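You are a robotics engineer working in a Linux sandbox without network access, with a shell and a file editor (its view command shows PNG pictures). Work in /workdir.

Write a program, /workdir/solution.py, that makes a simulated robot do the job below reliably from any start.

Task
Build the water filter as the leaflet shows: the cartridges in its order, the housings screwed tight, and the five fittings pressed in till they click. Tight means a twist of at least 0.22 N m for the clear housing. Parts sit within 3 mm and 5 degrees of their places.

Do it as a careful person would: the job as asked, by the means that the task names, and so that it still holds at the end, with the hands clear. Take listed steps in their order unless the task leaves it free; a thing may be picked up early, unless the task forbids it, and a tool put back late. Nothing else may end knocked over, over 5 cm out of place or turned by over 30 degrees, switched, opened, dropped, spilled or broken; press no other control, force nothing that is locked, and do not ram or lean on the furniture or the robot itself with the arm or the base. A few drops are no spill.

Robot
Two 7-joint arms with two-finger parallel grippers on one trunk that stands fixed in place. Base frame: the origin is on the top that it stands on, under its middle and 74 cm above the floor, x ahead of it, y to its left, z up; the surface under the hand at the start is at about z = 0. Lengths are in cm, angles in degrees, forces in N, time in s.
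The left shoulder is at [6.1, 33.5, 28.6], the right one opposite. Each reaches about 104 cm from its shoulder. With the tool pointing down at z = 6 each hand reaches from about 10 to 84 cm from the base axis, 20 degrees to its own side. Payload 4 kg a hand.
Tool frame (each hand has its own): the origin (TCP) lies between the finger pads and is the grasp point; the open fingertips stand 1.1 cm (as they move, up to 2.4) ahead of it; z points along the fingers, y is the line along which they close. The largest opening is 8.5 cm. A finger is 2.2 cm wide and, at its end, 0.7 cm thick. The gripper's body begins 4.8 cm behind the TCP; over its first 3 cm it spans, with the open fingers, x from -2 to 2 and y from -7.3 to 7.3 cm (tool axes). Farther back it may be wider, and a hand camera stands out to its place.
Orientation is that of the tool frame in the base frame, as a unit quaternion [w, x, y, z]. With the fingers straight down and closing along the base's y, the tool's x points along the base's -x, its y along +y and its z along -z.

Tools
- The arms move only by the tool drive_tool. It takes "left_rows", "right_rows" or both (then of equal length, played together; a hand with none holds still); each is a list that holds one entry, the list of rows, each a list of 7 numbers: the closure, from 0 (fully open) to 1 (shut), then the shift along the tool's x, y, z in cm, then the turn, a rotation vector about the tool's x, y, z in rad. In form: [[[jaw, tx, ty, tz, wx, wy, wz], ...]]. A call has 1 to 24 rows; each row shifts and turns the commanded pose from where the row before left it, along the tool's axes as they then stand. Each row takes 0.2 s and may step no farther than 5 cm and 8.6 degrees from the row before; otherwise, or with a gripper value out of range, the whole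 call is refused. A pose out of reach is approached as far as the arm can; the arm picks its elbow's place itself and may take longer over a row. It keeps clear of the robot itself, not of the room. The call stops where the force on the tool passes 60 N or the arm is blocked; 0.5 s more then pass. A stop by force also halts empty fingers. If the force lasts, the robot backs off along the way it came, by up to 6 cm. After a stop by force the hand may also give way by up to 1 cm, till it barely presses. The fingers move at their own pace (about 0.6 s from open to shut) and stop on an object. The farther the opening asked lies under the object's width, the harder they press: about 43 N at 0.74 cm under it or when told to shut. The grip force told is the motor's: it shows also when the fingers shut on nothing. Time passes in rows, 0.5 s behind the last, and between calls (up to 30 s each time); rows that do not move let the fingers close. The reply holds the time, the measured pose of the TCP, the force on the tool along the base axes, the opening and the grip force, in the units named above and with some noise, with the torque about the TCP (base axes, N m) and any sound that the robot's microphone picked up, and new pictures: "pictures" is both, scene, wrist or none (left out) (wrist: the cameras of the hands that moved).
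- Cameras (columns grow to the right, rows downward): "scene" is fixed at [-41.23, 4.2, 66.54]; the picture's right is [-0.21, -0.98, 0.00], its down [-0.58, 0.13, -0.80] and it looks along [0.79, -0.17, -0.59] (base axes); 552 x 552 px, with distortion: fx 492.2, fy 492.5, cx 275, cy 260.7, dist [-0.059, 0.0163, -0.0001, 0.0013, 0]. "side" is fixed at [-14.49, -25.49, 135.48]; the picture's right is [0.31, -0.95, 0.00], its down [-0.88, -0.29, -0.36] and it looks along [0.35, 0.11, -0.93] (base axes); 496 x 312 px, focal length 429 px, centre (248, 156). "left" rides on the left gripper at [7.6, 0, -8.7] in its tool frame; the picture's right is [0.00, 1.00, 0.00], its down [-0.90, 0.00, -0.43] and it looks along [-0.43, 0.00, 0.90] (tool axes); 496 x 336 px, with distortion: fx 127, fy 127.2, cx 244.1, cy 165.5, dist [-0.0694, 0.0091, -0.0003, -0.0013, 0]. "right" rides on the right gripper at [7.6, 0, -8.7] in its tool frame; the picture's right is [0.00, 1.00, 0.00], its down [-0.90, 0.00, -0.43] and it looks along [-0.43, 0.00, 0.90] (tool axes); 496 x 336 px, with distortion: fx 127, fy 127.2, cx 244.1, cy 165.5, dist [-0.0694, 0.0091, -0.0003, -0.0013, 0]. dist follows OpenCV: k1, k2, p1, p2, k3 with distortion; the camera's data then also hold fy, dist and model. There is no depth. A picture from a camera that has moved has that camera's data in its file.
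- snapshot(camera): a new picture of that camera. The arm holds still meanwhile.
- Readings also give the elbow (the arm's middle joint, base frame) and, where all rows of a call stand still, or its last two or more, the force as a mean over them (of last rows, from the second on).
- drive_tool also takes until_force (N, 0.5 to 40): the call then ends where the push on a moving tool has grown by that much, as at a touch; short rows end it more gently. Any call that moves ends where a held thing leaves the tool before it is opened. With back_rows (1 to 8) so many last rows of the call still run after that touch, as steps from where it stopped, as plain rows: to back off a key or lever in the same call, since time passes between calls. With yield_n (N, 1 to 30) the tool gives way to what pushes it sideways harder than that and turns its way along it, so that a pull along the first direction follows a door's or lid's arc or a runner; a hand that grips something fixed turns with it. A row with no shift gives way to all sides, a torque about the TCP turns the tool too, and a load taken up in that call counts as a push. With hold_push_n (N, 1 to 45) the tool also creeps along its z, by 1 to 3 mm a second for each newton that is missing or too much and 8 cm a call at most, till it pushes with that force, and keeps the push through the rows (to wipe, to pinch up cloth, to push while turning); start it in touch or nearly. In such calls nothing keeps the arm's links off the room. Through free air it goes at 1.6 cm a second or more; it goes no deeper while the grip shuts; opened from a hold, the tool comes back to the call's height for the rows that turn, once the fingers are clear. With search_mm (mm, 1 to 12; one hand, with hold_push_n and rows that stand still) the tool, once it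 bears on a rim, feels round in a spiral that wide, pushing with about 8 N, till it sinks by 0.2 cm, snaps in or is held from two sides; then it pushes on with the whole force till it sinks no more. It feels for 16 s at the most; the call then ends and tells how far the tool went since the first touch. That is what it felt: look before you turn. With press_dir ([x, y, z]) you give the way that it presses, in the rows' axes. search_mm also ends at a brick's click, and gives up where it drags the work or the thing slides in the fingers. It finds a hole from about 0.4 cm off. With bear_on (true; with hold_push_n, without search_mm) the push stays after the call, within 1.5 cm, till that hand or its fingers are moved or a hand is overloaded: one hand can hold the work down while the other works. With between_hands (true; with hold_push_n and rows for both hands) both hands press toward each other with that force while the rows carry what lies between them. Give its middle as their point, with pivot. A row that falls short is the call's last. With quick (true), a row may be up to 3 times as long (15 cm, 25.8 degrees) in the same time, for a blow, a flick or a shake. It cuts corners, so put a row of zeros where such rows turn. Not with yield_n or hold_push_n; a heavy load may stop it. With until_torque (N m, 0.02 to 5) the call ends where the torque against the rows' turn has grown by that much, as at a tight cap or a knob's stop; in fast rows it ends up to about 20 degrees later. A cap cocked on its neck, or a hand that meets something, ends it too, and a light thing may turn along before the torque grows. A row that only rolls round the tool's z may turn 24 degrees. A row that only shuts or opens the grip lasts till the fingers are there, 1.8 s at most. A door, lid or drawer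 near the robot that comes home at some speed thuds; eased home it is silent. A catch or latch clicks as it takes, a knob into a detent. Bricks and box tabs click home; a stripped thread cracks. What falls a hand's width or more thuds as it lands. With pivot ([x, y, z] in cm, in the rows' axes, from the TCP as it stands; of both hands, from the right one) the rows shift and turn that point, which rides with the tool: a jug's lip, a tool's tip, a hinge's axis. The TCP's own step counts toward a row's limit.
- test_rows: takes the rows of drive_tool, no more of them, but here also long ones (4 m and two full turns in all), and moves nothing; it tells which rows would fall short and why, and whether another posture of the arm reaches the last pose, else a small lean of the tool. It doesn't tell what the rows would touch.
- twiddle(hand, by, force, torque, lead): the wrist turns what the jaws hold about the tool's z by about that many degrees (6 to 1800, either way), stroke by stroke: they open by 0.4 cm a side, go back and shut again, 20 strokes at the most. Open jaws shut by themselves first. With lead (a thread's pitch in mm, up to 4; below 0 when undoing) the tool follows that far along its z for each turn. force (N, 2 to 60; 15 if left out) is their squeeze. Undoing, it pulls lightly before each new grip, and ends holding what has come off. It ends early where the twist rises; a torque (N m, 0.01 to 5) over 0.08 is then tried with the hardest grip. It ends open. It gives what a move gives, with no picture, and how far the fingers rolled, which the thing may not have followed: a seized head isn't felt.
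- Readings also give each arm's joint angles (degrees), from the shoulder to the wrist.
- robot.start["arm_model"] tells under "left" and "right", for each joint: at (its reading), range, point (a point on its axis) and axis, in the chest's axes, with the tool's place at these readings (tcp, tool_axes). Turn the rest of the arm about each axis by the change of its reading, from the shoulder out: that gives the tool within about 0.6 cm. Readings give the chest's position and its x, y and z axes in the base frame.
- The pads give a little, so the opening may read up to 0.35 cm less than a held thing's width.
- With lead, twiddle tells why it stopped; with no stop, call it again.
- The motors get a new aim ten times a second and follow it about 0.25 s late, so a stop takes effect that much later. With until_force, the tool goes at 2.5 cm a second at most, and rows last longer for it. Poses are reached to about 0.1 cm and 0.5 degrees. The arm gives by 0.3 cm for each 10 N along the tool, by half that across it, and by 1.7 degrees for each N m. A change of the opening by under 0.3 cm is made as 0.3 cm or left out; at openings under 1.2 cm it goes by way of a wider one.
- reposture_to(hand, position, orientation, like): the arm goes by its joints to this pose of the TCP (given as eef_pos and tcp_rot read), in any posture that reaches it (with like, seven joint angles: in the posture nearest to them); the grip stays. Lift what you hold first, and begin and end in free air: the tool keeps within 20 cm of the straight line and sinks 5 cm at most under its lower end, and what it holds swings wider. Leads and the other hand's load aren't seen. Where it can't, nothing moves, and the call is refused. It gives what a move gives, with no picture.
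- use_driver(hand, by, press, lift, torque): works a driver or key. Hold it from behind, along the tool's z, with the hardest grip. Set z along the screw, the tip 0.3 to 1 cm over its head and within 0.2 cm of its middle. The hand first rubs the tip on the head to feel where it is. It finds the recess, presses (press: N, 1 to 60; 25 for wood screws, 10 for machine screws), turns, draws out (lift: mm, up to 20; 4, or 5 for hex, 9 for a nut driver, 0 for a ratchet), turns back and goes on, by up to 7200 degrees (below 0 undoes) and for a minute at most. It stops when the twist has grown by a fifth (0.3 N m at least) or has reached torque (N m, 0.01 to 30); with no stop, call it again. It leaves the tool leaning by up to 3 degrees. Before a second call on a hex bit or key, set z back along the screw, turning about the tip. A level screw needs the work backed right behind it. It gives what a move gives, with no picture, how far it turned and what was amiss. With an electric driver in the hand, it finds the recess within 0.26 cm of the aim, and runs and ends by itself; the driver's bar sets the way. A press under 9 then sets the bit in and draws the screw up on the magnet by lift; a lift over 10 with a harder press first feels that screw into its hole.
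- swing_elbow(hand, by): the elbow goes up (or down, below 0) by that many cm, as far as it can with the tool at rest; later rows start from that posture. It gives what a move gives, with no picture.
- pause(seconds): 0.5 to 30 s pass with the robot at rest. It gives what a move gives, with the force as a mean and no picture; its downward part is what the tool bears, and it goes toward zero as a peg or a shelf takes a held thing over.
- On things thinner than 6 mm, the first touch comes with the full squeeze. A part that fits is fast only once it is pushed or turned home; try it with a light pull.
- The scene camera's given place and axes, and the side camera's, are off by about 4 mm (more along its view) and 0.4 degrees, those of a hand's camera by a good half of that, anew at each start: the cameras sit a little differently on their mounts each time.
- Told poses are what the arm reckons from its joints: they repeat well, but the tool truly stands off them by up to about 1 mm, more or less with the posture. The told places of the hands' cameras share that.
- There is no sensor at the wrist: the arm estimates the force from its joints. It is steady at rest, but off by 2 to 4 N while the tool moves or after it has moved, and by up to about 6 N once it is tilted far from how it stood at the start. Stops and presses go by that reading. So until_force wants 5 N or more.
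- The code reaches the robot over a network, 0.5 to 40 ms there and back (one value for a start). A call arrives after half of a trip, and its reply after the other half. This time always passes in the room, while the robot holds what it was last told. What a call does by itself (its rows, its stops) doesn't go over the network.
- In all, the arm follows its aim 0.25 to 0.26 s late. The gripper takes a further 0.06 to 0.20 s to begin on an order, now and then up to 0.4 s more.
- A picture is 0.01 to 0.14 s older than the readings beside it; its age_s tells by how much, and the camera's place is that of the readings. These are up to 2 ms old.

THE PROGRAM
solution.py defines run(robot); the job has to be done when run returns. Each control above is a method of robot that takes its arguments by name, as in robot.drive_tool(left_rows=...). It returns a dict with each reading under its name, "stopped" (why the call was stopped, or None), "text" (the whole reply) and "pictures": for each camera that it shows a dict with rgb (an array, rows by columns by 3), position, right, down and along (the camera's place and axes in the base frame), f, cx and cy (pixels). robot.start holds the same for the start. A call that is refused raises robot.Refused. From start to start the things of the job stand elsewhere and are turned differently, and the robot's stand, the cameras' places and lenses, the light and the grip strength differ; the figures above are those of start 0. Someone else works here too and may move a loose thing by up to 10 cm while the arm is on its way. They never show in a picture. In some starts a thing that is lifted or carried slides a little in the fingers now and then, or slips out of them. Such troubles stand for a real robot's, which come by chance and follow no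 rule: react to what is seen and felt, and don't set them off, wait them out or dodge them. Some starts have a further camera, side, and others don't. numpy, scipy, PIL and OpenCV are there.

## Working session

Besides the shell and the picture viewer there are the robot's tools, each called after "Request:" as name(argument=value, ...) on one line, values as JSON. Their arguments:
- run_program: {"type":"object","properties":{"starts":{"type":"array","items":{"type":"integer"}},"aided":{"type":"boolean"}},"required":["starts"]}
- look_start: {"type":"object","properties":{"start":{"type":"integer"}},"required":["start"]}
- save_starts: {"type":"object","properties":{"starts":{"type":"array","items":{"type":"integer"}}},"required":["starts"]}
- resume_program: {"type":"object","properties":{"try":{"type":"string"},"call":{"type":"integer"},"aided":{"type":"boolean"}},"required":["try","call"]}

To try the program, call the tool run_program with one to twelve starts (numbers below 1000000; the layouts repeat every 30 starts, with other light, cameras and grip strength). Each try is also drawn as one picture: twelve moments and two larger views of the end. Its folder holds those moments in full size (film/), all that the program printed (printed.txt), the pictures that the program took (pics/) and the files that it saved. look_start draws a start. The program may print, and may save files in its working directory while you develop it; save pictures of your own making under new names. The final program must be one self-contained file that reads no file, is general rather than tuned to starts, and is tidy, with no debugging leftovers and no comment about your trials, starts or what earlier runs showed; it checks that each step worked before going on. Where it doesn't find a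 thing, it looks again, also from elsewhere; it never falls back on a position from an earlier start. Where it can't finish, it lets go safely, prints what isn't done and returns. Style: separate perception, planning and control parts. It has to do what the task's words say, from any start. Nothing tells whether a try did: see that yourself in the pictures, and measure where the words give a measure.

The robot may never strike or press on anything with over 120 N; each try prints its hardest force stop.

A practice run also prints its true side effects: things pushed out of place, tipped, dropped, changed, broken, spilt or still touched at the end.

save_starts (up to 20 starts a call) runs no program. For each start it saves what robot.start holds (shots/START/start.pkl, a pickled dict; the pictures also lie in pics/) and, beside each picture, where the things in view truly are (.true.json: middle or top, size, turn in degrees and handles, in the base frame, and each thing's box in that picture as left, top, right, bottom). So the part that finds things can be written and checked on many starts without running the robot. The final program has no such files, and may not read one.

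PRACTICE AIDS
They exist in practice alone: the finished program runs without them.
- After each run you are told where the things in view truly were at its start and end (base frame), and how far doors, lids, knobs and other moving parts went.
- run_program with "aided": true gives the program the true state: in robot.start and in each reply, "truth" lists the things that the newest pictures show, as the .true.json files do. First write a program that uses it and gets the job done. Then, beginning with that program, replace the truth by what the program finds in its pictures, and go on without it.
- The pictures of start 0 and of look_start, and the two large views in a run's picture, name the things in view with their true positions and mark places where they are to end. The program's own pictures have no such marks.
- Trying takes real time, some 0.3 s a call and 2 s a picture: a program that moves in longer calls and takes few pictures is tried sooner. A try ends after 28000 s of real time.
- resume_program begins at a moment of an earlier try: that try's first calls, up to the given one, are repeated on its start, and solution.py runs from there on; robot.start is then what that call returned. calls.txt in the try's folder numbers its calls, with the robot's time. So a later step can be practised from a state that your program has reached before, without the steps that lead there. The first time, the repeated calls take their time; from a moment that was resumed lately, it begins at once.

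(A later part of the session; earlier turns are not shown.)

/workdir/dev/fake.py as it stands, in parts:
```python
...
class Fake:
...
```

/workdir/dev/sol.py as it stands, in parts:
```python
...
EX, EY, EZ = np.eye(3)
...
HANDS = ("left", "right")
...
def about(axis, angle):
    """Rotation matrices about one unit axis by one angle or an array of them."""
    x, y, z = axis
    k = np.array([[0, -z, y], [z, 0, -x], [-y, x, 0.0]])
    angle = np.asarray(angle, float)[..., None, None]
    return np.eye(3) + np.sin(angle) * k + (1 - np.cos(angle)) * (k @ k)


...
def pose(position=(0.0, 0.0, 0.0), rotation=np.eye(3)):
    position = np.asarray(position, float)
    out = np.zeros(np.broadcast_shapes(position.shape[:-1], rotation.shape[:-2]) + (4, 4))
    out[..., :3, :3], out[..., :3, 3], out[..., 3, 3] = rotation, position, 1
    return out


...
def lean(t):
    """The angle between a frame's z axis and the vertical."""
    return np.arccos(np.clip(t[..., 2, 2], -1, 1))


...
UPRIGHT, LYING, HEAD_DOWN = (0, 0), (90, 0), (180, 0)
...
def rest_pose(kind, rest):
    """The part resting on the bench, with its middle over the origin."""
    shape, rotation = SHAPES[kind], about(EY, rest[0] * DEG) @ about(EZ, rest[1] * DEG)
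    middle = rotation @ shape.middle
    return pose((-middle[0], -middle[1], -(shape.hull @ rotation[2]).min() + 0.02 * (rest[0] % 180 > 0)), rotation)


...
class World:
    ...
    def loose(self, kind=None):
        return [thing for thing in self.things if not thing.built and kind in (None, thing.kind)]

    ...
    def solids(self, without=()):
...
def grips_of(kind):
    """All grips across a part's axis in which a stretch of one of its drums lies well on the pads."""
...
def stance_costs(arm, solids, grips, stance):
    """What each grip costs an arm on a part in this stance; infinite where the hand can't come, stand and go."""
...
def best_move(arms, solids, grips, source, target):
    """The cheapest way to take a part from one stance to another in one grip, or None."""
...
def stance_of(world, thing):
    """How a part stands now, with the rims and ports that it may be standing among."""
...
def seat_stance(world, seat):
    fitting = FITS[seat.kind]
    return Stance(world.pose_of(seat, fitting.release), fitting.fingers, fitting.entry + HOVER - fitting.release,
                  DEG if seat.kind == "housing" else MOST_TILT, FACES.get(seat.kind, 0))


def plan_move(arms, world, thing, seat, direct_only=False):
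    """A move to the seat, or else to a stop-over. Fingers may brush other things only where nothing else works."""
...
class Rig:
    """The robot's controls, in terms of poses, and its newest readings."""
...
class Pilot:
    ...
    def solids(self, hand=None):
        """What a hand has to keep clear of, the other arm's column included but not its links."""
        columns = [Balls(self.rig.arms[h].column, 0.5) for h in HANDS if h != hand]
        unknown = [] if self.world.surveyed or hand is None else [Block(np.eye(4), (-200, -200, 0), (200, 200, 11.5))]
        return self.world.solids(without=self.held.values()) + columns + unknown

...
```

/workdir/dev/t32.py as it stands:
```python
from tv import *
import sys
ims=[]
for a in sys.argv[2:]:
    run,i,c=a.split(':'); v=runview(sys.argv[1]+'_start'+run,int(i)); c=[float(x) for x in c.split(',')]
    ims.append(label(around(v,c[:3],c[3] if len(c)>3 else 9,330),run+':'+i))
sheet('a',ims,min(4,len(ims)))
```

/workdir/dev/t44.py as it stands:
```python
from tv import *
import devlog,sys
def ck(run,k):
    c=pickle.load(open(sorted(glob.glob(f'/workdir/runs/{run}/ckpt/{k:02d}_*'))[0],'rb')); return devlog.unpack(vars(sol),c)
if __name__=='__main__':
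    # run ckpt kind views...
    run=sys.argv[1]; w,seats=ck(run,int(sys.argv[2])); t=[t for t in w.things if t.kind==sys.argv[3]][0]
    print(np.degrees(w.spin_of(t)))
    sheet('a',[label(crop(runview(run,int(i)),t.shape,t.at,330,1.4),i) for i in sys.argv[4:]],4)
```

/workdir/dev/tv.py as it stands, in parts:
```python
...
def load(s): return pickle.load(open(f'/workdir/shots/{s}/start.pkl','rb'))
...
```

Request:
run_program(starts=[30,31,32,33,34,35,36,37,38,39,40,41])

```text
start 30: the program ran to its end; ended at 1940 s after 1157 calls; force stops 0; side effects: none; picture: runs/035_start30/film.png
truly, at the start (base frame, cm): red seal middle [23.8, 14.5, 1.9], turned -37.0 degrees; core tube middle [10.1, 3.0, 5.6], turned -28.0 degrees; white cartridge middle [14.6, 24.6, 3.6], turned 178.0 degrees; grey collar middle [26.6, -25.9, 0.6], turned -165.0 degrees; red seal middle [31.0, 9.1, 1.9], turned -37.0 degrees; core tube middle [12.5, 7.6, 5.6], turned -28.0 degrees; black cartridge middle [3.8, -12.0, 3.6], turned -74.0 degrees; grey collar middle [36.0, -50.5, 0.6], turned 177.0 degrees; red seal middle [38.2, 3.8, 1.9], turned -37.0 degrees; core tube middle [15.0, 12.2, 5.6], turned -28.0 degrees; orange cartridge middle [24.1, 26.3, 3.6], turned 155.0 degrees; grey collar middle [41.9, -46.9, 0.6], turned 145.0 degrees; clear housing middle [55.1, -37.0, 2.9], turned -141.0 degrees; clear housing middle [30.1, -37.5, 2.9], turned -3.0 degrees; clear housing middle [65.2, -41.7, 2.9], turned -169.0 degrees; pressure gauge middle [21.1, -19.4, 1.8], turned -1.0 degrees
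truly, at the end (base frame, cm): red seal middle [37.9, -20.0, 3.0], turned -57.0 degrees; white cartridge middle [25.1, -7.9, 6.4], turned 162.0 degrees; grey collar middle [37.9, -20.0, 10.6], turned -159.0 degrees; red seal middle [31.6, -14.0, 3.0], turned 17.0 degrees; core tube middle [25.1, -7.9, 7.2], turned -22.0 degrees; black cartridge middle [37.9, -20.1, 6.4], turned -21.0 degrees; grey collar middle [31.4, -14.0, 10.6], turned -178.0 degrees; red seal middle [25.1, -8.0, 3.0], turned -26.0 degrees; orange cartridge middle [31.4, -13.9, 6.4], turned 100.0 degrees; grey collar middle [4.1, -17.1, 0.6], turned 1.0 degrees; clear housing middle [25.1, -7.9, 8.8], turned 71.0 degrees; clear housing middle [37.9, -20.0, 8.8], turned 122.0 degrees; clear housing middle [31.5, -14.0, 8.8], turned 117.0 degrees; pressure gauge middle [21.4, -1.7, 4.8], turned -44.0 degrees; blue hose connector middle [17.6, -5.6, 5.4], turned 97.0 degrees; red drain plug middle [31.0, -20.9, 4.4], turned 147.0 degrees
[1157] The filter is built.

start 31: the program ran to its end; ended at 1789 s after 1045 calls; force stops 0; side effects: none; picture: runs/035_start31/film.png
truly, at the start (base frame, cm): red seal middle [24.7, 17.2, 1.9], turned -45.0 degrees; core tube middle [10.2, -2.3, 5.6], turned -39.0 degrees; white cartridge middle [2.8, 14.8, 3.6], turned 43.0 degrees; grey collar middle [28.5, -30.9, 0.6], turned 159.0 degrees; red seal middle [31.1, 10.9, 1.9], turned -45.0 degrees; core tube middle [13.5, 1.7, 5.6], turned -39.0 degrees; black cartridge middle [11.5, 11.6, 3.6], turned -135.0 degrees; grey collar middle [41.7, -43.5, 0.6], turned 17.0 degrees; red seal middle [37.6, 4.5, 1.9], turned -45.0 degrees; core tube middle [16.8, 5.7, 5.6],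 turned -39.0 degrees; orange cartridge middle [18.1, -18.1, 3.6], turned -175.0 degrees; grey collar middle [64.7, -34.7, 0.6], turned -157.0 degrees; clear housing middle [49.3, -36.5, 2.9], turned -114.0 degrees; clear housing middle [68.7, -46.3, 2.9], turned -16.0 degrees; clear housing middle [53.3, -53.9, 2.9], turned -169.0 degrees; pressure gauge middle [57.7, -19.3, 1.8], turned 114.0 degrees
truly, at the end (base frame, cm): red seal middle [32.7, -13.7, 3.0], turned -30.0 degrees; core tube middle [38.9, -19.9, 7.2], turned -15.0 degrees; white cartridge middle [26.6, -7.5, 6.4], turned 46.0 degrees; grey collar middle [38.9, -19.9, 10.6], turned 116.0 degrees; red seal middle [38.9, -19.9, 3.0], turned 81.0 degrees; core tube middle [32.8, -13.7, 7.2], turned -71.0 degrees; black cartridge middle [32.8, -13.7, 6.4], turned 180.0 degrees; grey collar middle [32.8, -13.7, 10.6], turned 31.0 degrees; red seal middle [26.5, -7.5, 3.0], turned -33.0 degrees; core tube middle [26.5, -7.5, 7.2], turned -25.0 degrees; orange cartridge middle [38.8, -19.9, 6.4], turned 120.0 degrees; grey collar middle [26.6, -7.5, 10.6], turned -107.0 degrees; clear housing middle [26.5, -7.5, 8.8], turned 169.0 degrees; clear housing middle [38.9, -20.0, 8.8], turned -170.0 degrees; clear housing middle [32.7, -13.7, 8.8], turned 170.0 degrees; pressure gauge middle [22.9, -1.2, 4.8], turned -45.0 degrees
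[1045] The filter is built.

start 32: the program ran to its end; ended at 1816 s after 1107 calls; force stops 0; side effects: none; picture: runs/035_start32/film.png
truly, at the start (base frame, cm): red seal middle [36.3, 41.8, 1.9], turned -90.0 degrees; core tube middle [17.4, 47.4, 5.6], turned -98.0 degrees; white cartridge middle [9.5, 41.8, 3.6], turned 107.0 degrees; grey collar middle [14.9, -11.0, 0.6], turned 119.0 degrees; red seal middle [36.4, 32.8, 1.9], turned -90.0 degrees; core tube middle [22.5, 46.7, 5.6], turned -98.0 degrees; black cartridge middle [5.9, 19.9, 3.6], turned -108.0 degrees; grey collar middle [45.8, -5.6, 0.6], turned 17.0 degrees; red seal middle [36.5, 23.9, 1.9], turned -90.0 degrees; core tube middle [27.7, 46.0, 5.6], turned -98.0 degrees; orange cartridge middle [42.2, 49.7, 3.6], turned 72.0 degrees; grey collar middle [-0.7, 11.5, 0.6], turned 30.0 degrees; clear housing middle [4.2, -16.5, 2.9], turned -149.0 degrees; clear housing middle [44.3, -19.8, 2.9], turned -71.0 degrees; clear housing middle [17.1, -32.2, 2.9], turned 98.0 degrees; pressure gauge middle [45.2, 11.6, 1.8], turned -123.0 degrees
truly, at the end (base frame, cm): red seal middle [23.3, 8.3, 3.0], turned -103.0 degrees; core tube middle [23.3, 8.3, 7.2], turned -166.0 degrees; white cartridge middle [23.3, 26.0, 6.4], turned 40.0 degrees; grey collar middle [23.3, 17.1, 10.6], turned -151.0 degrees; red seal middle [23.3, 17.0, 3.0], turned -37.0 degrees; core tube middle [23.4, 17.1, 7.2], turned 174.0 degrees; black cartridge middle [23.4, 17.2, 6.4], turned -30.0 degrees; grey collar middle [23.3, 25.9, 10.6], turned 71.0 degrees; red seal middle [23.3, 26.0, 3.0], turned -107.0 degrees; core tube middle [23.3, 25.9, 7.2], turned -98.0 degrees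; orange cartridge middle [23.3, 8.3, 6.4], turned 87.0 degrees; grey collar middle [23.4, 8.3, 10.6], turned -10.0 degrees; clear housing middle [23.3, 8.3, 8.8], turned -87.0 degrees; clear housing middle [23.3, 25.9, 8.8], turned -56.0 degrees; clear housing middle [23.3, 17.1, 8.8], turned -157.0 degrees; pressure gauge middle [25.2, 32.9, 4.8], turned -90.0 degrees
[1107] The filter is built.

start 33: the program ran to its end; ended at 1761 s after 1061 calls; force stops 0; side effects: none; picture: runs/035_start33/film.png
truly, at the start (base frame, cm): red seal middle [41.0, 28.9, 1.9], turned -87.0 degrees; core tube middle [23.4, 27.3, 5.6], turned -93.0 degrees; white cartridge middle [16.5, 25.6, 3.6], turned -83.0 degrees; grey collar middle [33.4, -50.9, 0.6], turned 11.0 degrees; red seal middle [41.4, 19.9, 1.9], turned -87.0 degrees; core tube middle [28.6, 27.0, 5.6], turned -93.0 degrees; black cartridge middle [36.1, 43.8, 3.6], turned -148.0 degrees; grey collar middle [15.3, -12.8, 0.6], turned -171.0 degrees; red seal middle [41.8, 10.9, 1.9], turned -87.0 degrees; core tube middle [33.8, 26.8, 5.6], turned -93.0 degrees; orange cartridge middle [57.4, 33.0, 3.6], turned 106.0 degrees; grey collar middle [21.3, -37.1, 0.6], turned -139.0 degrees; clear housing middle [3.2, -19.8, 2.9], turned 7.0 degrees; clear housing middle [35.6, -38.2, 2.9], turned -86.0 degrees; clear housing middle [28.4, -26.2, 2.9], turned -179.0 degrees; pressure gauge middle [11.8, 2.3, 1.8], turned -138.0 degrees
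truly, at the end (base frame, cm): red seal middle [27.9, 1.9, 3.0], turned -72.0 degrees; core tube middle [27.5, -6.9, 7.2], turned -40.0 degrees; white cartridge middle [28.3, 10.6, 6.4], turned -140.0 degrees; grey collar middle [27.9, 1.9, 10.6], turned 63.0 degrees; red seal middle [27.5, -6.8, 3.0], turned -79.0 degrees; core tube middle [28.3, 10.6, 7.2], turned -125.0 degrees; black cartridge middle [27.9, 1.9, 6.4], turned 180.0 degrees; grey collar middle [28.3, 10.6, 10.6], turned -169.0 degrees; red seal middle [28.3, 10.6, 3.0], turned -100.0 degrees; core tube middle [27.9, 1.9, 7.2], turned -139.0 degrees; orange cartridge middle [27.5, -7.0, 6.4], turned 110.0 degrees; grey collar middle [27.5, -6.9, 10.6], turned -171.0 degrees; clear housing middle [28.3, 10.7, 8.8], turned -171.0 degrees; clear housing middle [27.9, 1.9, 8.8], turned 174.0 degrees; clear housing middle [27.5, -6.9, 8.8], turned 25.0 degrees; pressure gauge middle [30.5, 17.6, 4.8], turned -94.0 degrees
[1061] The filter is built.

start 34: the program ran to its end; ended at 1746 s after 1026 calls; force stops 0; side effects: none; picture: runs/035_start34/film.png
truly, at the start (base frame, cm): red seal middle [45.9, 38.8, 1.9], turned -89.0 degrees; core tube middle [16.2, 39.7, 5.6], turned -111.0 degrees; white cartridge middle [37.2, 49.6, 3.6], turned -56.0 degrees; grey collar middle [18.5, -14.8, 0.6], turned -60.0 degrees; red seal middle [46.1, 29.8, 1.9], turned -89.0 degrees; core tube middle [21.0, 37.8, 5.6], turned -111.0 degrees; black cartridge middle [15.7, 23.9, 3.6], turned -37.0 degrees; grey collar middle [10.8, 13.7, 0.6], turned -149.0 degrees; red seal middle [46.3, 20.8, 1.9], turned -89.0 degrees; core tube middle [25.9, 36.0, 5.6], turned -111.0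 degrees; orange cartridge middle [10.5, 48.4, 3.6], turned -165.0 degrees; grey collar middle [16.4, 11.5, 0.6], turned 15.0 degrees; clear housing middle [7.5, -17.5, 2.9], turned -158.0 degrees; clear housing middle [29.9, -32.0, 2.9], turned 151.0 degrees; clear housing middle [28.3, -18.2, 2.9], turned -161.0 degrees; pressure gauge middle [9.8, -2.1, 1.8], turned 59.0 degrees
truly, at the end (base frame, cm): red seal middle [28.3, 12.1, 3.0], turned -26.0 degrees; core tube middle [28.1, 3.4, 7.2], turned -73.0 degrees; white cartridge middle [28.5, 21.0, 6.4], turned -134.0 degrees; grey collar middle [28.3, 12.0, 10.6], turned -79.0 degrees; red seal middle [28.1, 3.3, 3.1], turned -115.0 degrees; core tube middle [28.3, 12.1, 7.2], turned -105.0 degrees; black cartridge middle [28.3, 12.1, 6.4], turned 4.0 degrees; grey collar middle [28.0, 3.4, 10.6], turned -156.0 degrees; red seal middle [28.4, 21.0, 3.0], turned -79.0 degrees; core tube middle [28.4, 20.9, 7.2], turned -103.0 degrees; orange cartridge middle [28.0, 3.4, 6.4], turned 117.0 degrees; grey collar middle [28.4, 20.9, 10.6], turned -16.0 degrees; clear housing middle [28.1, 3.3, 8.8], turned 105.0 degrees; clear housing middle [28.4, 20.9, 8.8], turned 123.0 degrees; clear housing middle [28.2, 12.1, 8.8], turned -32.0 degrees; pressure gauge middle [30.4, 27.9, 4.8], turned -91.0 degrees
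[1026] The filter is built.

start 35: the program ran to its end; ended at 1584 s after 888 calls; force stops 0; side effects: none; picture: runs/035_start35/film.png
truly, at the start (base frame, cm): red seal middle [43.6, 16.0, 1.9], turned -81.0 degrees; core tube middle [24.4, 20.9, 5.6], turned -89.0 degrees; white cartridge middle [25.1, 27.6, 3.6], turned -118.0 degrees; grey collar middle [16.9, -5.1, 0.6], turned 30.0 degrees; red seal middle [45.1, 7.1, 1.9], turned -81.0 degrees; core tube middle [29.6, 20.9, 5.6], turned -89.0 degrees; black cartridge middle [8.8, -2.5, 3.6], turned 138.0 degrees; grey collar middle [53.7, -44.8, 0.6], turned -69.0 degrees; red seal middle [46.6, -1.8, 1.9], turned -81.0 degrees; core tube middle [34.8, 21.0, 5.6], turned -89.0 degrees; orange cartridge middle [31.9, 36.7, 3.6], turned 2.0 degrees; grey collar middle [37.5, -50.3, 0.6], turned 112.0 degrees; clear housing middle [26.6, -37.5, 2.9], turned -60.0 degrees; clear housing middle [4.8, -18.7, 2.9], turned -135.0 degrees; clear housing middle [10.8, -49.0, 2.9], turned -30.0 degrees; pressure gauge middle [56.2, -32.2, 1.8], turned 105.0 degrees
truly, at the end (base frame, cm): red seal middle [28.4, 0.9, 3.0], turned -96.0 degrees; core tube middle [28.4, -7.9, 7.2], turned -93.0 degrees; white cartridge middle [28.4, 0.9, 6.4], turned -171.0 degrees; grey collar middle [28.4, -16.7, 10.6], turned -24.0 degrees; red seal middle [28.3, -7.9, 3.0], turned -85.0 degrees; core tube middle [28.4, -16.7, 7.2], turned -120.0 degrees; black cartridge middle [28.5, -7.9, 6.4], turned -144.0 degrees; grey collar middle [28.4, -7.9, 10.6], turned -63.0 degrees; red seal middle [28.3, -16.7, 3.0], turned -115.0 degrees; core tube middle [28.4, 0.9, 7.2], turned -179.0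 degrees; orange cartridge middle [28.4, -16.6, 6.4], turned -75.0 degrees; grey collar middle [28.3, 0.9, 10.6], turned 70.0 degrees; clear housing middle [28.4, -7.9, 8.8], turned 126.0 degrees; clear housing middle [28.4, -16.7, 8.8], turned 61.0 degrees; clear housing middle [28.4, 0.9, 8.8], turned -92.0 degrees; pressure gauge middle [30.3, 7.9, 4.8], turned -92.0 degrees

start 36: the program ran to its end; ended at 1699 s after 1013 calls; force stops 0; side effects: none; picture: runs/035_start36/film.png
truly, at the start (base frame, cm): red seal middle [25.5, 14.4, 1.9], turned -51.0 degrees; core tube middle [12.0, -0.3, 5.6], turned -52.0 degrees; white cartridge middle [20.7, 22.4, 3.6], turned 103.0 degrees; grey collar middle [21.7, -26.3, 0.6], turned -166.0 degrees; red seal middle [31.1, 7.4, 1.9], turned -51.0 degrees; core tube middle [16.1, 2.9, 5.6], turned -52.0 degrees; black cartridge middle [15.4, 16.7, 3.6], turned 78.0 degrees; grey collar middle [19.5, -18.7, 0.6], turned -139.0 degrees; red seal middle [36.8, 0.3, 1.9], turned -51.0 degrees; core tube middle [20.1, 6.1, 5.6], turned -52.0 degrees; orange cartridge middle [6.0, 13.9, 3.6], turned -69.0 degrees; grey collar middle [59.6, -32.5, 0.6], turned -41.0 degrees; clear housing middle [33.6, -39.8, 2.9], turned 17.0 degrees; clear housing middle [71.7, -13.8, 2.9], turned -77.0 degrees; clear housing middle [48.1, -53.4, 2.9], turned -84.0 degrees; pressure gauge middle [49.8, -17.6, 1.3], turned 162.0 degrees
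truly, at the end (base frame, cm): red seal middle [38.8, -20.2, 3.0], turned -98.0 degrees; core tube middle [26.4, -7.7, 7.2], turned -11.0 degrees; white cartridge middle [26.4, -7.7, 6.4], turned 106.0 degrees; grey collar middle [38.8, -20.3, 10.6], turned 162.0 degrees; red seal middle [26.5, -7.8, 3.0], turned -37.0 degrees; core tube middle [32.7, -14.0, 7.2], turned -45.0 degrees; black cartridge middle [32.7, -13.9, 6.4], turned 20.0 degrees; grey collar middle [32.7, -14.0, 10.6], turned -111.0 degrees; red seal middle [32.7, -14.0, 3.0], turned -40.0 degrees; core tube middle [38.8, -20.3, 7.2], turned -53.0 degrees; orange cartridge middle [38.8, -20.2, 6.4], turned -78.0 degrees; grey collar middle [26.4, -7.7, 10.6], turned 20.0 degrees; clear housing middle [26.5, -7.8, 8.8], turned 51.0 degrees; clear housing middle [38.8, -20.3, 8.8], turned -127.0 degrees; clear housing middle [32.7, -14.0, 8.8], turned 133.0 degrees; pressure gauge middle [22.9, -1.5, 4.8], turned -45.0 degrees
[1013] The filter is built.

start 37: the program ran to its end; ended at 1823 s after 1114 calls; force stops 0; side effects: none; picture: runs/035_start37/film.png
truly, at the start (base frame, cm): red seal middle [43.0, 46.5, 1.9], turned -90.0 degrees; core tube middle [14.7, 48.3, 5.6], turned -88.0 degrees; white cartridge middle [12.5, 61.6, 3.6], turned 74.0 degrees; grey collar middle [21.7, -6.8, 0.6], turned 86.0 degrees; red seal middle [43.0, 37.5, 1.9], turned -90.0 degrees; core tube middle [19.9, 48.5, 5.6], turned -88.0 degrees; black cartridge middle [37.3, 64.2, 3.6], turned 166.0 degrees; grey collar middle [15.4, -13.5, 0.6], turned -169.0 degrees; red seal middle [43.0, 28.5, 1.9], turned -90.0 degrees; core tube middle [25.1, 48.7, 5.6], turned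 -88.0 degrees; orange cartridge middle [30.2, 71.4, 3.6], turned -51.0 degrees; grey collar middle [50.6, -18.3, 0.6], turned -75.0 degrees; clear housing middle [9.1, 12.2, 2.9], turned -50.0 degrees; clear housing middle [28.8, -17.9, 2.9], turned 64.0 degrees; clear housing middle [56.4, -13.0, 2.9], turned -59.0 degrees; pressure gauge middle [39.3, 20.7, 1.3], turned 149.0 degrees
truly, at the end (base frame, cm): red seal middle [28.4, 13.4, 3.1], turned -152.0 degrees; white cartridge middle [28.7, 30.9, 6.4], turned -29.0 degrees; grey collar middle [28.5, 22.1, 10.6], turned 93.0 degrees; red seal middle [28.7, 31.0, 3.0], turned -86.0 degrees; black cartridge middle [28.4, 22.1, 6.4], turned 172.0 degrees; grey collar middle [28.7, 30.9, 10.6], turned -66.0 degrees; red seal middle [28.5, 22.1, 3.0], turned -55.0 degrees; orange cartridge middle [28.4, 13.4, 6.4], turned -117.0 degrees; grey collar middle [28.4, 13.4, 10.6], turned -105.0 degrees; clear housing middle [28.4, 13.3, 8.8], turned 146.0 degrees; clear housing middle [28.7, 30.9, 8.8], turned 173.0 degrees; clear housing middle [28.5, 22.1, 8.8], turned 21.0 degrees; pressure gauge middle [30.7, 37.9, 4.8], turned -92.0 degrees; blue hose connector middle [25.3, 38.0, 5.4], turned 78.0 degrees; red drain plug middle [23.1, 17.8, 4.4], turned 32.0 degrees; green tap head middle [24.5, 6.4, 4.6], turned -19.0 degrees
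[1114] The filter is built.

start 38: the program ran to its end; ended at 1755 s after 1053 calls; force stops 0; side effects: none; picture: runs/035_start38/film.png
truly, at the start (base frame, cm): red seal middle [44.1, 8.1, 1.9], turned -86.0 degrees; core tube middle [20.8, 12.2, 5.6], turned -97.0 degrees; white cartridge middle [33.0, 20.1, 3.6], turned -167.0 degrees; grey collar middle [26.0, -56.5, 0.6], turned 167.0 degrees; red seal middle [44.7, -0.9, 1.9], turned -86.0 degrees; core tube middle [25.9, 11.6, 5.6], turned -97.0 degrees; black cartridge middle [7.4, -16.8, 3.6], turned 153.0 degrees; grey collar middle [28.4, -50.2, 0.6], turned -55.0 degrees; red seal middle [45.3, -9.9, 1.9], turned -86.0 degrees; core tube middle [31.1, 10.9, 5.6], turned -97.0 degrees; orange cartridge middle [12.4, -2.0, 3.6], turned 135.0 degrees; grey collar middle [14.2, -15.8, 0.6], turned 87.0 degrees; clear housing middle [21.4, -49.4, 5.5], turned -87.0 degrees; clear housing middle [55.1, -48.0, 2.9], turned 88.0 degrees; clear housing middle [46.2, -60.3, 2.9], turned -179.0 degrees; pressure gauge middle [14.7, -42.0, 1.8], turned -131.0 degrees
truly, at the end (base frame, cm): red seal middle [28.2, -18.0, 3.0], turned -142.0 degrees; core tube middle [28.1, -26.8, 7.2], turned -67.0 degrees; white cartridge middle [28.1, -9.2, 6.4], turned 151.0 degrees; grey collar middle [28.2, -17.9, 10.6], turned 162.0 degrees; red seal middle [28.2, -26.7, 3.0], turned 171.0 degrees; core tube middle [28.1, -9.1, 7.2], turned -116.0 degrees; black cartridge middle [28.1, -17.9, 6.4], turned 135.0 degrees; grey collar middle [28.1, -26.8, 10.6], turned -25.0 degrees; red seal middle [28.1, -9.2, 3.1], turned -11.0 degrees; core tube middle [28.1, -17.9, 7.2], turned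 -91.0 degrees; orange cartridge middle [28.2, -26.8, 6.4], turned -135.0 degrees; grey collar middle [28.1, -9.2, 10.6], turned 93.0 degrees; clear housing middle [28.1, -9.2, 8.8], turned 138.0 degrees; clear housing middle [28.1, -26.8, 8.8], turned -137.0 degrees; clear housing middle [28.1, -18.0, 8.8], turned -33.0 degrees; pressure gauge middle [30.0, -2.2, 4.8], turned -91.0 degrees
[1053] The filter is built.

start 39: the program ran to its end; ended at 2357 s after 1500 calls; force stops 0; side effects: none; picture: runs/035_start39/film.png
truly, at the start (base frame, cm): red seal middle [47.4, 49.2, 1.9], turned -97.0 degrees; core tube middle [21.8, 48.4, 5.6], turned -95.0 degrees; white cartridge middle [43.2, 70.2, 3.6], turned 176.0 degrees; grey collar middle [20.2, -16.3, 0.6], turned -98.0 degrees; red seal middle [46.3, 40.3, 1.9], turned -97.0 degrees; core tube middle [27.0, 48.0, 5.6], turned -95.0 degrees; black cartridge middle [23.3, 57.5, 3.6], turned 160.0 degrees; grey collar middle [52.3, -9.6, 0.6], turned -121.0 degrees; red seal middle [45.3, 31.3, 1.9], turned -97.0 degrees; core tube middle [32.2, 47.5, 5.6], turned -95.0 degrees; orange cartridge middle [11.7, 59.1, 3.6], turned 78.0 degrees; grey collar middle [35.4, -0.7, 0.6], turned -122.0 degrees; clear housing middle [28.4, -26.6, 2.9], turned 34.0 degrees; clear housing middle [12.7, -4.0, 2.9], turned -99.0 degrees; clear housing middle [9.4, 12.2, 2.9], turned 125.0 degrees; pressure gauge middle [26.9, -5.6, 1.8], turned 59.0 degrees
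truly, at the end (base frame, cm): red seal middle [27.5, 31.3, 3.0], turned 59.0 degrees; white cartridge middle [27.6, 31.4, 6.4], turned 165.0 degrees; grey collar middle [27.6, 31.3, 10.6], turned -149.0 degrees; red seal middle [26.5, 13.9, 3.0], turned -73.0 degrees; black cartridge middle [27.1, 22.6, 6.4], turned 122.0 degrees; grey collar middle [26.4, 13.8, 10.6], turned -95.0 degrees; red seal middle [26.9, 22.6, 3.0], turned -64.0 degrees; orange cartridge middle [26.4, 13.8, 6.4], turned 32.0 degrees; grey collar middle [27.0, 22.6, 10.6], turned -93.0 degrees; clear housing middle [27.5, 31.4, 8.8], turned -72.0 degrees; clear housing middle [27.0, 22.6, 8.8], turned 156.0 degrees; clear housing middle [26.5, 13.8, 8.8], turned -94.0 degrees; pressure gauge middle [29.8, 38.3, 4.8], turned -92.0 degrees; blue hose connector middle [24.4, 38.6, 5.4], turned 71.0 degrees; red drain plug middle [21.4, 18.5, 4.4], turned 174.0 degrees; green tap head middle [22.3, 7.1, 4.6], turned -93.0 degrees
[1500] The filter is built.

start 40: the program ran to its end; ended at 2136 s after 1215 calls; force stops 0; side effects: none; picture: runs/035_start40/film.png
truly, at the start (base frame, cm): red seal middle [37.8, 23.9, 1.9], turned -84.0 degrees; core tube middle [17.0, 25.8, 5.6], turned -94.0 degrees; white cartridge middle [41.1, 45.6, 3.6], turned 28.0 degrees; grey collar middle [10.6, -8.2, 0.6], turned -12.0 degrees; red seal middle [38.8, 15.0, 1.9], turned -84.0 degrees; core tube middle [22.2, 25.4, 5.6], turned -94.0 degrees; black cartridge middle [26.7, 32.6, 3.6], turned 99.0 degrees; grey collar middle [17.9, -29.7, 0.6], turned -77.0 degrees; red seal middle [39.7, 6.0, 1.9], turned -84.0 degrees; core tube middle [27.4, 25.0, 5.6], turned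 -94.0 degrees; orange cartridge middle [38.4, 31.8, 3.6], turned -15.0 degrees; grey collar middle [15.9, 1.0, 0.6], turned 115.0 degrees; clear housing middle [42.9, -40.8, 2.9], turned -121.0 degrees; clear housing middle [9.9, -17.6, 2.9], turned -153.0 degrees; clear housing middle [9.3, -45.7, 2.9], turned 122.0 degrees; pressure gauge middle [15.8, 9.0, 1.8], turned -102.0 degrees
truly, at the end (base frame, cm): red seal middle [27.5, -6.8, 3.0], turned -116.0 degrees; core tube middle [27.6, -6.8, 7.2], turned -47.0 degrees; white cartridge middle [29.0, 10.8, 6.4], turned 11.0 degrees; grey collar middle [28.4, 2.1, 10.6], turned 27.0 degrees; red seal middle [29.0, 10.7, 3.1], turned -57.0 degrees; core tube middle [28.3, 2.1, 7.2], turned -38.0 degrees; black cartridge middle [28.3, 2.1, 6.4], turned -144.0 degrees; grey collar middle [27.7, -6.8, 10.6], turned -64.0 degrees; red seal middle [28.3, 2.1, 3.0], turned -67.0 degrees; core tube middle [29.0, 10.8, 7.2], turned -174.0 degrees; orange cartridge middle [27.6, -6.8, 6.4], turned 13.0 degrees; grey collar middle [29.0, 10.8, 10.6], turned 126.0 degrees; clear housing middle [29.0, 10.8, 8.8], turned -133.0 degrees; clear housing middle [28.3, 2.0, 8.8], turned -91.0 degrees; clear housing middle [27.5, -6.8, 8.8], turned -145.0 degrees; pressure gauge middle [31.5, 17.6, 4.8], turned -94.0 degrees

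start 41: the program ran to its end; ended at 1796 s after 1050 calls; force stops 0; side effects: filter spout is still touched; picture: runs/035_start41/film.png
truly, at the start (base frame, cm): red seal middle [40.2, 38.1, 1.9], turned -92.0 degrees; core tube middle [17.7, 36.3, 5.6], turned -86.0 degrees; white cartridge middle [35.4, 47.0, 3.6], turned -163.0 degrees; grey collar middle [36.0, -9.5, 0.6], turned -94.0 degrees; red seal middle [39.9, 29.1, 1.9], turned -92.0 degrees; core tube middle [22.9, 36.7, 5.6], turned -86.0 degrees; black cartridge middle [14.2, 46.4, 3.6], turned -147.0 degrees; grey collar middle [6.8, -8.2, 0.6], turned 44.0 degrees; red seal middle [39.5, 20.1, 1.9], turned -92.0 degrees; core tube middle [28.1, 37.0, 5.6], turned -86.0 degrees; orange cartridge middle [9.8, 15.0, 3.6], turned 108.0 degrees; grey collar middle [53.4, -25.7, 0.6], turned 31.0 degrees; clear housing middle [23.5, -19.5, 5.5], turned -90.0 degrees; clear housing middle [11.7, -21.0, 2.9], turned -103.0 degrees; clear housing middle [20.9, -32.7, 2.9], turned -11.0 degrees; pressure gauge middle [38.4, 11.9, 1.8], turned -20.0 degrees
truly, at the end (base frame, cm): red seal middle [27.5, 3.3, 3.0], turned 167.0 degrees; core tube middle [27.4, 3.3, 7.2], turned -50.0 degrees; white cartridge middle [29.2, 20.8, 6.4], turned 138.0 degrees; grey collar middle [28.3, 12.0, 10.6], turned -44.0 degrees; red seal middle [28.3, 12.0, 3.0], turned -103.0 degrees; core tube middle [28.3, 12.0, 7.2], turned -87.0 degrees; black cartridge middle [28.4, 12.0, 6.4], turned 177.0 degrees; grey collar middle [27.4, 3.3, 10.6], turned -3.0 degrees; red seal middle [29.1, 20.8, 3.0], turned -64.0 degrees; core tube middle [29.2, 20.8, 7.2], turned -104.0 degrees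; orange cartridge middle [27.4, 3.3, 6.4], turned 133.0 degrees; grey collar middle [29.2, 20.8, 10.6], turned 92.0 degrees; clear housing middle [29.1, 20.8, 8.8], turned -123.0 degrees; clear housing middle [27.4, 3.3, 8.8], turned -126.0 degrees; clear housing middle [28.3, 12.1, 8.8], turned 1.0 degrees; pressure gauge middle [31.7, 27.6, 4.8], turned -96.0 degrees
```

```bash
cd /workdir/runs; for s in 30 31 32 33 34 35 36 37 38 39 40 41; do echo "== $s"; awk '/^ *#[0-9]/{n=$1} /PRINT/{print n, substr($0,7,130)}' 035_start$s/log.txt | uniq -f1 -c | cut -c4-140; done; grep -h "^SEAT [678] " 035_start30/log.txt
```

```text
== 30
   1 #508 the collar of socket 1: it doesn't find the way onto its seat
   1 #677 the housing of socket 1: it doesn't go down onto its seat
   1 #1031 the tap: it has slid off its seat
   1 #1157 The filter is built.
== 31
   1 #761 the plug: there is no place to put it down
   1 #906 the tap: the fingers met something
   1 #1045 The filter is built.
== 32
   1 #912 the connector: the fingers met something
   1 #996 the tap: it has slid off its seat
   1 #1107 The filter is built.
== 33
   3 #875 the connector: the fingers met something
   1 #1061 The filter is built.
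== 34
   1 #1026 The filter is built.
== 35
   8 #856 the knob: no grip is free
   1 #888 GAVE UP the knob
   1 #888 Not done: the knob.
== 36
   1 #1013 The filter is built.
== 37
   1 #381 the black cartridge of socket 2: the part is no longer where it was
   1 #956 the connector: it has slid off its seat
   1 #1114 The filter is built.
== 38
   1 #496 the collar of socket 2: it doesn't find the way onto its seat
   1 #900 the connector: it has slid off its seat
   1 #1053 The filter is built.
== 39
   1 #296 the seal of socket 3: it sits askew
   1 #426 the white cartridge of socket 1: the part is no longer where it was
   3 #612 the collar of socket 1: it doesn't find the way onto its seat
   1 #903 the collar of socket 2: the part slipped as it was lifted
   1 #1500 The filter is built.
== 40
   1 #347 the black cartridge of socket 2: the right arm was stopped on its way: stopped in row 8 (right hand): the held thing left the t
   1 #367 the black cartridge of socket 2: the part is no longer where it was
   1 #379 the black cartridge of socket 2: the part slipped as it was lifted
   1 #452 the collar of socket 1: the part slipped as it was lifted
   1 #554 the housing of socket 1: the part is no longer where it was
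   1 #558 the housing of socket 1: the right hand finds no way
   1 #745 the housing of socket 3: the left arm was stopped on its way: stopped in row 4 (left hand): the held thing left the tool; the c
   1 #790 the housing of socket 3: the part is no longer where it was
   1 #933 the gauge: the part slipped as it was lifted
   1 #1079 the tap: the right arm was stopped on its way: stopped in row 1 (right hand): the held thing left the tool; the commanded pose
   1 #1094 the tap: the part's place stays unsure
   1 #1176 the knob: the part is no longer where it was
   7 #1181 the knob: no grip is free
   1 #1215 GAVE UP the knob
   1 #1215 Not done: the knob.
== 41
   1 #777 the plug: the right hand finds no way
   8 #1021 the knob: no grip is free
   1 #1050 GAVE UP the knob
   1 #1050 Not done: the knob.
SEAT 6 the white cartridge of socket 1 call 324 t 440 cpu 58
SEAT 7 the orange cartridge of socket 2 call 350 t 479 cpu 61
SEAT 8 the black cartridge of socket 3 call 377 t 518 cpu 64
```

```bash
cd /workdir/runs; ls -la --time-style=full-iso 035_start3[09]/film.png 035_start41/film.png | cut -c30-; for s in 35 40 41; do echo "== $s"; awk '/^SEAT 19/{p=1} p' 035_start$s/log.txt | grep -v "drive\|path cost\|press\|manifold" | cut -c1-170 | head -24; done
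```

```text
588 1970-01-01 00:00:00.000000000 +0000 035_start30/film.png
687 1970-01-01 00:00:00.000000000 +0000 035_start39/film.png
617 1970-01-01 00:00:00.000000000 +0000 035_start41/film.png
== 35
SEAT 19 the knob call 852 t 1472 cpu 100
  #854 view 158 right eye [ 41.42 -33.99  13.66]
  #856 view 159 right eye [ 30.71 -32.82  17.07]
    leaning 0.50 lean 172 
    locate knob score 0.38 newest 0.37 lean 180 at [ 31.66 -32.25   1.5 ] moved [-0.07  0.2   0.  ]
PRINT the knob: no grip is free
  #858 view 160 right eye [ 37.68 -24.51  13.66]
  #861 view 161 right eye [ 34.39 -42.55  12.87]
    leaning 0.40 lean 177 
    locate knob score 0.29 newest 0.19 lean 180 at [ 31.68 -32.35   1.5 ] moved [ 0.02 -0.1   0.  ]
PRINT the knob: no grip is free
  #863 view 162 right eye [ 41.3  -33.89  13.68]
  #865 view 163 right eye [ 30.61 -32.67  17.09]
    leaning 0.51 lean 172 
    locate knob score 0.37 newest 0.36 lean 180 at [ 31.65 -32.27   1.5 ] moved [-0.03  0.08  0.  ]
PRINT the knob: no grip is free
  #867 view 164 right eye [ 37.82 -24.6   13.62]
  #870 view 165 right eye [ 34.43 -42.56  12.86]
    leaning 0.43 lean 175 
    locate knob score 0.33 newest 0.19 lean 180 at [ 31.65 -32.34   1.5 ] moved [-0.   -0.07  0.  ]
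PRINT the knob: no grip is free
  #872 view 166 right eye [ 41.37 -33.72  13.62]
  #874 view 167 right eye [ 30.52 -32.65  17.08]
    leaning 0.52 lean 171 
== 40
SEAT 19 the knob call 1143 t 2021 cpu 237
  #1147 view 225 left eye [ 25.97 -12.27  20.03]
    locate knob score 0.04 newest 0.04 lean 90 at [ 22.9  -12.15   4.34] moved [-0.31 -0.01  0.  ]
  #1149 view 226 left eye [ 26.97 -21.6   17.09]
    leaning 0.05 lean 80 
    locate knob score 0.03 newest 0.04 lean 90 at [ 22.74 -12.2    4.34] moved [-0.47 -0.06 -0.  ]
  #1151 view 227 left eye [22.38 -5.72 18.99]
    leaning 0.04 lean 83 
    locate knob score 0.03 newest 0.07 lean 90 at [ 23.   -11.98   4.33] moved [-0.22  0.16 -0.01]
  #1153 view 228 left eye [22.11 -2.27 24.04]
  #1155 view 229 left eye [ 31.29 -18.17  23.76]
  #1157 view 230 left eye [ 26.02 -10.83  23.94]
  #1159 view 231 left eye [41.96  8.1  18.24]
    tumble knob 0.16 at [ 23.56 -13.08   4.08] lean 74
  #1161 view 232 right eye [ 42.09 -31.98  25.44]
  #1164 view 233 right eye [ 27.39 -44.6   24.48]
  #1166 view 234 left eye [19.38 -8.59 25.58]
  #1168 view 235 left eye [41.9  -0.69 25.61]
  #1170 view 236 left eye [17.91  8.64 25.6 ]
  #1172 view 237 left eye [37.84 22.68 25.53]
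  #1174 view 238 left eye [28.19 49.52 23.23]
  #1176 view 239 left eye [36.59 43.8  25.44]
PRINT the knob: the part is no longer where it was
  #1179 view 240 right eye [ 24.65 -37.24  19.08]
== 41
SEAT 19 the knob call 1017 t 1703 cpu 118
  #1019 view 171 left eye [37.1  -7.1  15.85]
  #1021 view 172 left eye [33.48  5.78 15.69]
    leaning 0.38 lean 177 
    locate knob score 0.27 newest 0.21 lean 180 at [36.27 -0.28  1.5 ] moved [-0.05 -0.02  0.  ]
PRINT the knob: no grip is free
  #1024 view 173 left eye [46.14  0.91 13.64]
  #1026 view 174 left eye [43.31  8.32 12.77]
    leaning 0.35 lean 172 
    locate knob score 0.29 newest 0.38 lean 180 at [36.28 -0.36  1.5 ] moved [ 0.01 -0.08 -0.  ]
PRINT the knob: no grip is free
  #1028 view 175 left eye [42.39 -8.42 13.66]
  #1030 view 176 left eye [34.86 -3.07 16.89]
    leaning 0.50 lean 173 
    locate knob score 0.40 newest 0.52 lean 180 at [36.34 -0.33  1.5 ] moved [0.06 0.03 0.  ]
PRINT the knob: no grip is free
  #1032 view 177 left eye [33.59  5.64 15.83]
  #1034 view 178 left eye [29.63 -9.87 13.49]
    leaning 0.41 lean 177 TAKEN
    locate knob score 0.41 newest 0.34 lean 177 at [36.32 -0.29  1.96] moved [-0.02  0.05  0.46]
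PRINT the knob: no grip is free
  #1036 view 179 left eye [42.19 -7.82 13.85]
  #1038 view 180 left eye [46.19  0.96 14.28]
    leaning 0.25 lean 174 
```

```bash
cd /workdir/dev; awk '/^SEAT 19/{p=1} p' ../runs/035_start40/log.txt | grep -v "drive\|path cost\|press\|manifold" | cut -c1-170 | sed -n 24,34p; python3 t32.py 035 35:158:31.66,-32.25,1.5,7 35:159:31.66,-32.25,1.5,7 35:160:31.66,-32.25,1.5,7 35:161:31.66,-32.25,1.5,7 41:171:36.27,-.3,1.5,7 41:172:36.27,-.3,1.5,7 41:173:36.27,-.3,1.5,7 41:176:36.27,-.3,1.5,7 40:225:22.9,-12.1,3,9 40:226:22.9,-12.1,3,9 40:240:23,-36,1.5,9 40:241:23,-36,1.5,9
```

```text
  #1179 view 240 right eye [ 24.65 -37.24  19.08]
  #1181 view 241 right eye [ 16.04 -30.83  14.51]
    leaning 0.45 lean 99 
    locate knob score 0.40 newest 0.41 lean 90 at [  9.57 -37.93   1.65] moved [ 0.19 -0.04  0.1 ]
PRINT the knob: no grip is free
  #1184 view 242 right eye [  6.76 -42.88  24.31]
  #1187 view 243 right eye [  8.86 -44.63  16.35]
    leaning 0.44 lean 94 
    locate knob score 0.41 newest 0.22 lean 90 at [  9.56 -38.14   1.66] moved [-0.01 -0.21  0.01]
PRINT the knob: no grip is free
  #1192 view 244 right eye [ 20.29 -40.55  13.58]
```

View /workdir/v/a.png

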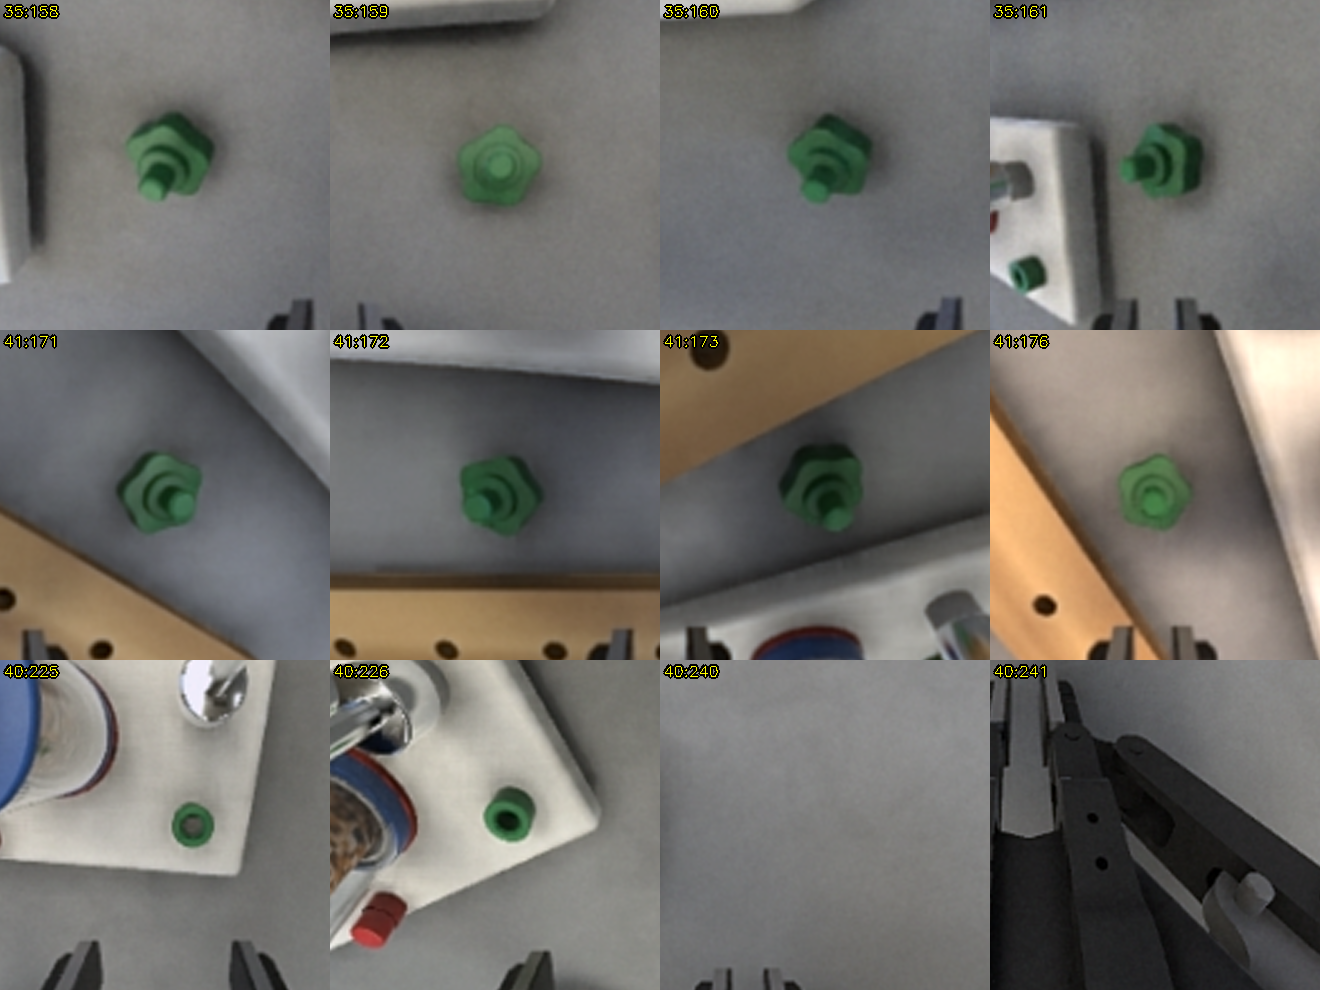

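```bash
cd /workdir/dev; cat > t72.py <<'E'
from t44 import *
from sol import *
import fake,time
def setup(run,k):
    w,seats=ck(run,k)
    c=pickle.load(open(sorted(glob.glob(f'/workdir/runs/{run}/ckpt/{k:02d}*'))[0],'rb'))
    r=fake.Fake(0); r.start.update(c['state']); rig=Rig(r)
    return w,seats,rig
if __name__=='__main__':
  for run in ('035_start35','035_start41','035_start40'):
    w,seats,rig=setup(run,19)
    t=w.loose('knob')[0]
    if run.endswith('40'): t.at=pose((9.57,-38,0),about(EZ,0))@rest_pose('knob',LYING)
    print(run,t.centre, np.degrees(lean(t.at)))
    sol_=w.solids(without=[t]); g=grips_of('knob'); src=stance_of(w,t); tg=seat_stance(w,seats[19])
    for n,s in (('src',src),('tg',tg)):
        m=best_move(rig.arms,sol_,g,s,s); print(' ',n,m and (m.hand,m.costs[:3],(s.at@m.tools[0])[:3,2],m.widths[0]))
        for h in HANDS:
            c=stance_costs(rig.arms[h],sol_,g,s); ok=np.isfinite(c).any(1)
            p=np.degrees(np.arccos(-g.tools[ok,0,2,2])).round(); print('   ',h,sorted(set(zip(p.astype(int).tolist(),g.widths[ok].round(1).tolist()))))
    t0=time.time(); m=plan_move(rig.arms,w,t,seats[19]); print(' plan',m and (m.hand,m.costs[0],m.stopover),time.time()-t0)
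E
python3 t72.py
```

```text
035_start35 [ 31.73 -32.45   1.5 ] 179.99999809090409
  src ('right', array([5.61, 5.61, 5.61]), array([-0.15,  0.48, -0.87]), np.float64(1.0))
    left [(135, 1.6), (135, 3.1), (150, 1.0), (150, 3.1)]
    right [(120, 3.1), (135, 1.6), (135, 3.1), (150, 1.0), (150, 3.1)]
  tg ('left', array([2.52, 3.4 , 4.95]), array([ 0., -0., -1.]), np.float64(3.1))
    left [(0, 3.1), (15, 3.1), (30, 3.1), (45, 3.1), (60, 3.1)]
    right [(60, 3.1)]
 plan None 6.141739368438721
035_start41 [36.31 -0.26  1.5 ] 179.99999879258172
  src ('left', array([5.61, 5.61, 5.61]), array([-0.18, -0.46, -0.87]), np.float64(1.0))
    left [(135, 1.6), (135, 3.1), (150, 1.0), (150, 3.1)]
    right [(135, 1.6), (135, 3.1), (150, 1.0), (150, 3.1)]
  tg ('left', array([2.55, 2.89, 2.89]), array([ 0.,  0., -1.]), np.float64(3.1))
    left [(0, 3.1), (15, 3.1), (30, 3.1), (45, 3.1), (60, 3.1)]
    right [(0, 3.1), (15, 3.1), (30, 3.1), (45, 3.1)]
 plan None 3.761030435562134
035_start40 [  9.57 -38.     1.54] 90.0
  src None
    left [(90, 1.6), (90, 3.0), (90, 3.1), (105, 3.1)]
    right []
  tg ('left', array([2.52, 2.89, 2.9 ]), array([-0., -0., -1.]), np.float64(3.1))
    left [(0, 3.1), (15, 3.1), (30, 3.1), (45, 3.1), (60, 3.1)]
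    right [(0, 3.1), (30, 3.1)]
 plan ('right', np.float64(36.20421650605076), None) 0.6527111530303955
```

```bash
cd /workdir/dev; diff <(sed -n '/^def rests_on_the_way/,$p' src_b2/fg_grips.py) <(sed -n '/^def rests_on_the_way/,$p' src/fg_grips.py); cd ../runs; grep -h "take knob\|take gauge" 02[89]_*/log.txt 035*/log.txt | grep -v "via None" | cut -c1-110
```

```text
2,3c2,5
<     """The ways in which a part can be set down safely, the more upright one first."""
<     return [UPRIGHT, LYING] if kind in (*STANDING, "housing") else [RESTS["tap"][0] if kind == "tap" else LYING]
---
>     """The ways in which a part can be set down, the safer and handier one first."""
>     if kind in (*STANDING, "housing"):
>         return [UPRIGHT, LYING]
>     return [RESTS["tap"][0]] if kind == "tap" else [next(rest for rest in RESTS[kind] if rest != UPRIGHT), UPRIGHT]
69c71
<             if sum(offer.costs[0] < 99 for offer in offers) > (1 if rest == UPRIGHT else 3):
---
>             if sum(offer.costs[0] < 2 * AWKWARD for offer in offers) > (1 if rest == UPRIGHT else 3):
    take knob left cost 8.2 pitch 150 width 1.0 open 3.2 via [40.62 51.9   1.84]
    take knob left cost 8.6 pitch 135 width 3.1 open 5.3 via [45.5  41.09  1.84]
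    take knob left cost 4.4 pitch 105 width 3.1 open 5.3 via [54.21 38.88  1.84]
    take knob right cost 109.4 pitch 135 width 3.1 open 5.3 via [ 54.9  -26.83   1.84]
    take knob right cost 20.7 pitch 90 width 3.1 open 5.3 via [ 53.54 -36.53   1.84]
    take knob right cost 26.5 pitch 135 width 3.1 open 5.3 via [ 31.89 -15.29   1.84]
    take knob right cost 26.5 pitch 135 width 3.1 open 5.3 via [ 31.89 -15.29   1.84]
    take knob right cost 105.0 pitch 45 width 3.1 open 5.3 via [ 37.14 -57.12   1.84]
    take knob right cost 102.1 pitch 90 width 3.1 open 5.3 via [34.39  7.74  1.84]
    take knob left cost 102.2 pitch 90 width 3.1 open 5.3 via [44.09 23.45  1.84]
    take knob left cost 102.2 pitch 90 width 3.1 open 5.3 via [44.09 23.45  1.84]
    take knob left cost 102.1 pitch 90 width 3.1 open 5.3 via [44.09 23.45  1.84]
    take knob left cost 102.1 pitch 90 width 3.1 open 5.3 via [44.09 23.45  1.84]
    take knob left cost 102.1 pitch 90 width 3.1 open 5.3 via [44.09 23.45  1.84]
    take knob left cost 102.5 pitch 105 width 3.1 open 5.3 via [44.09 23.45  1.84]
    take gauge right cost 14.9 pitch 105 width 3.6 open 5.8 via [11.98 13.21  0.73]
```

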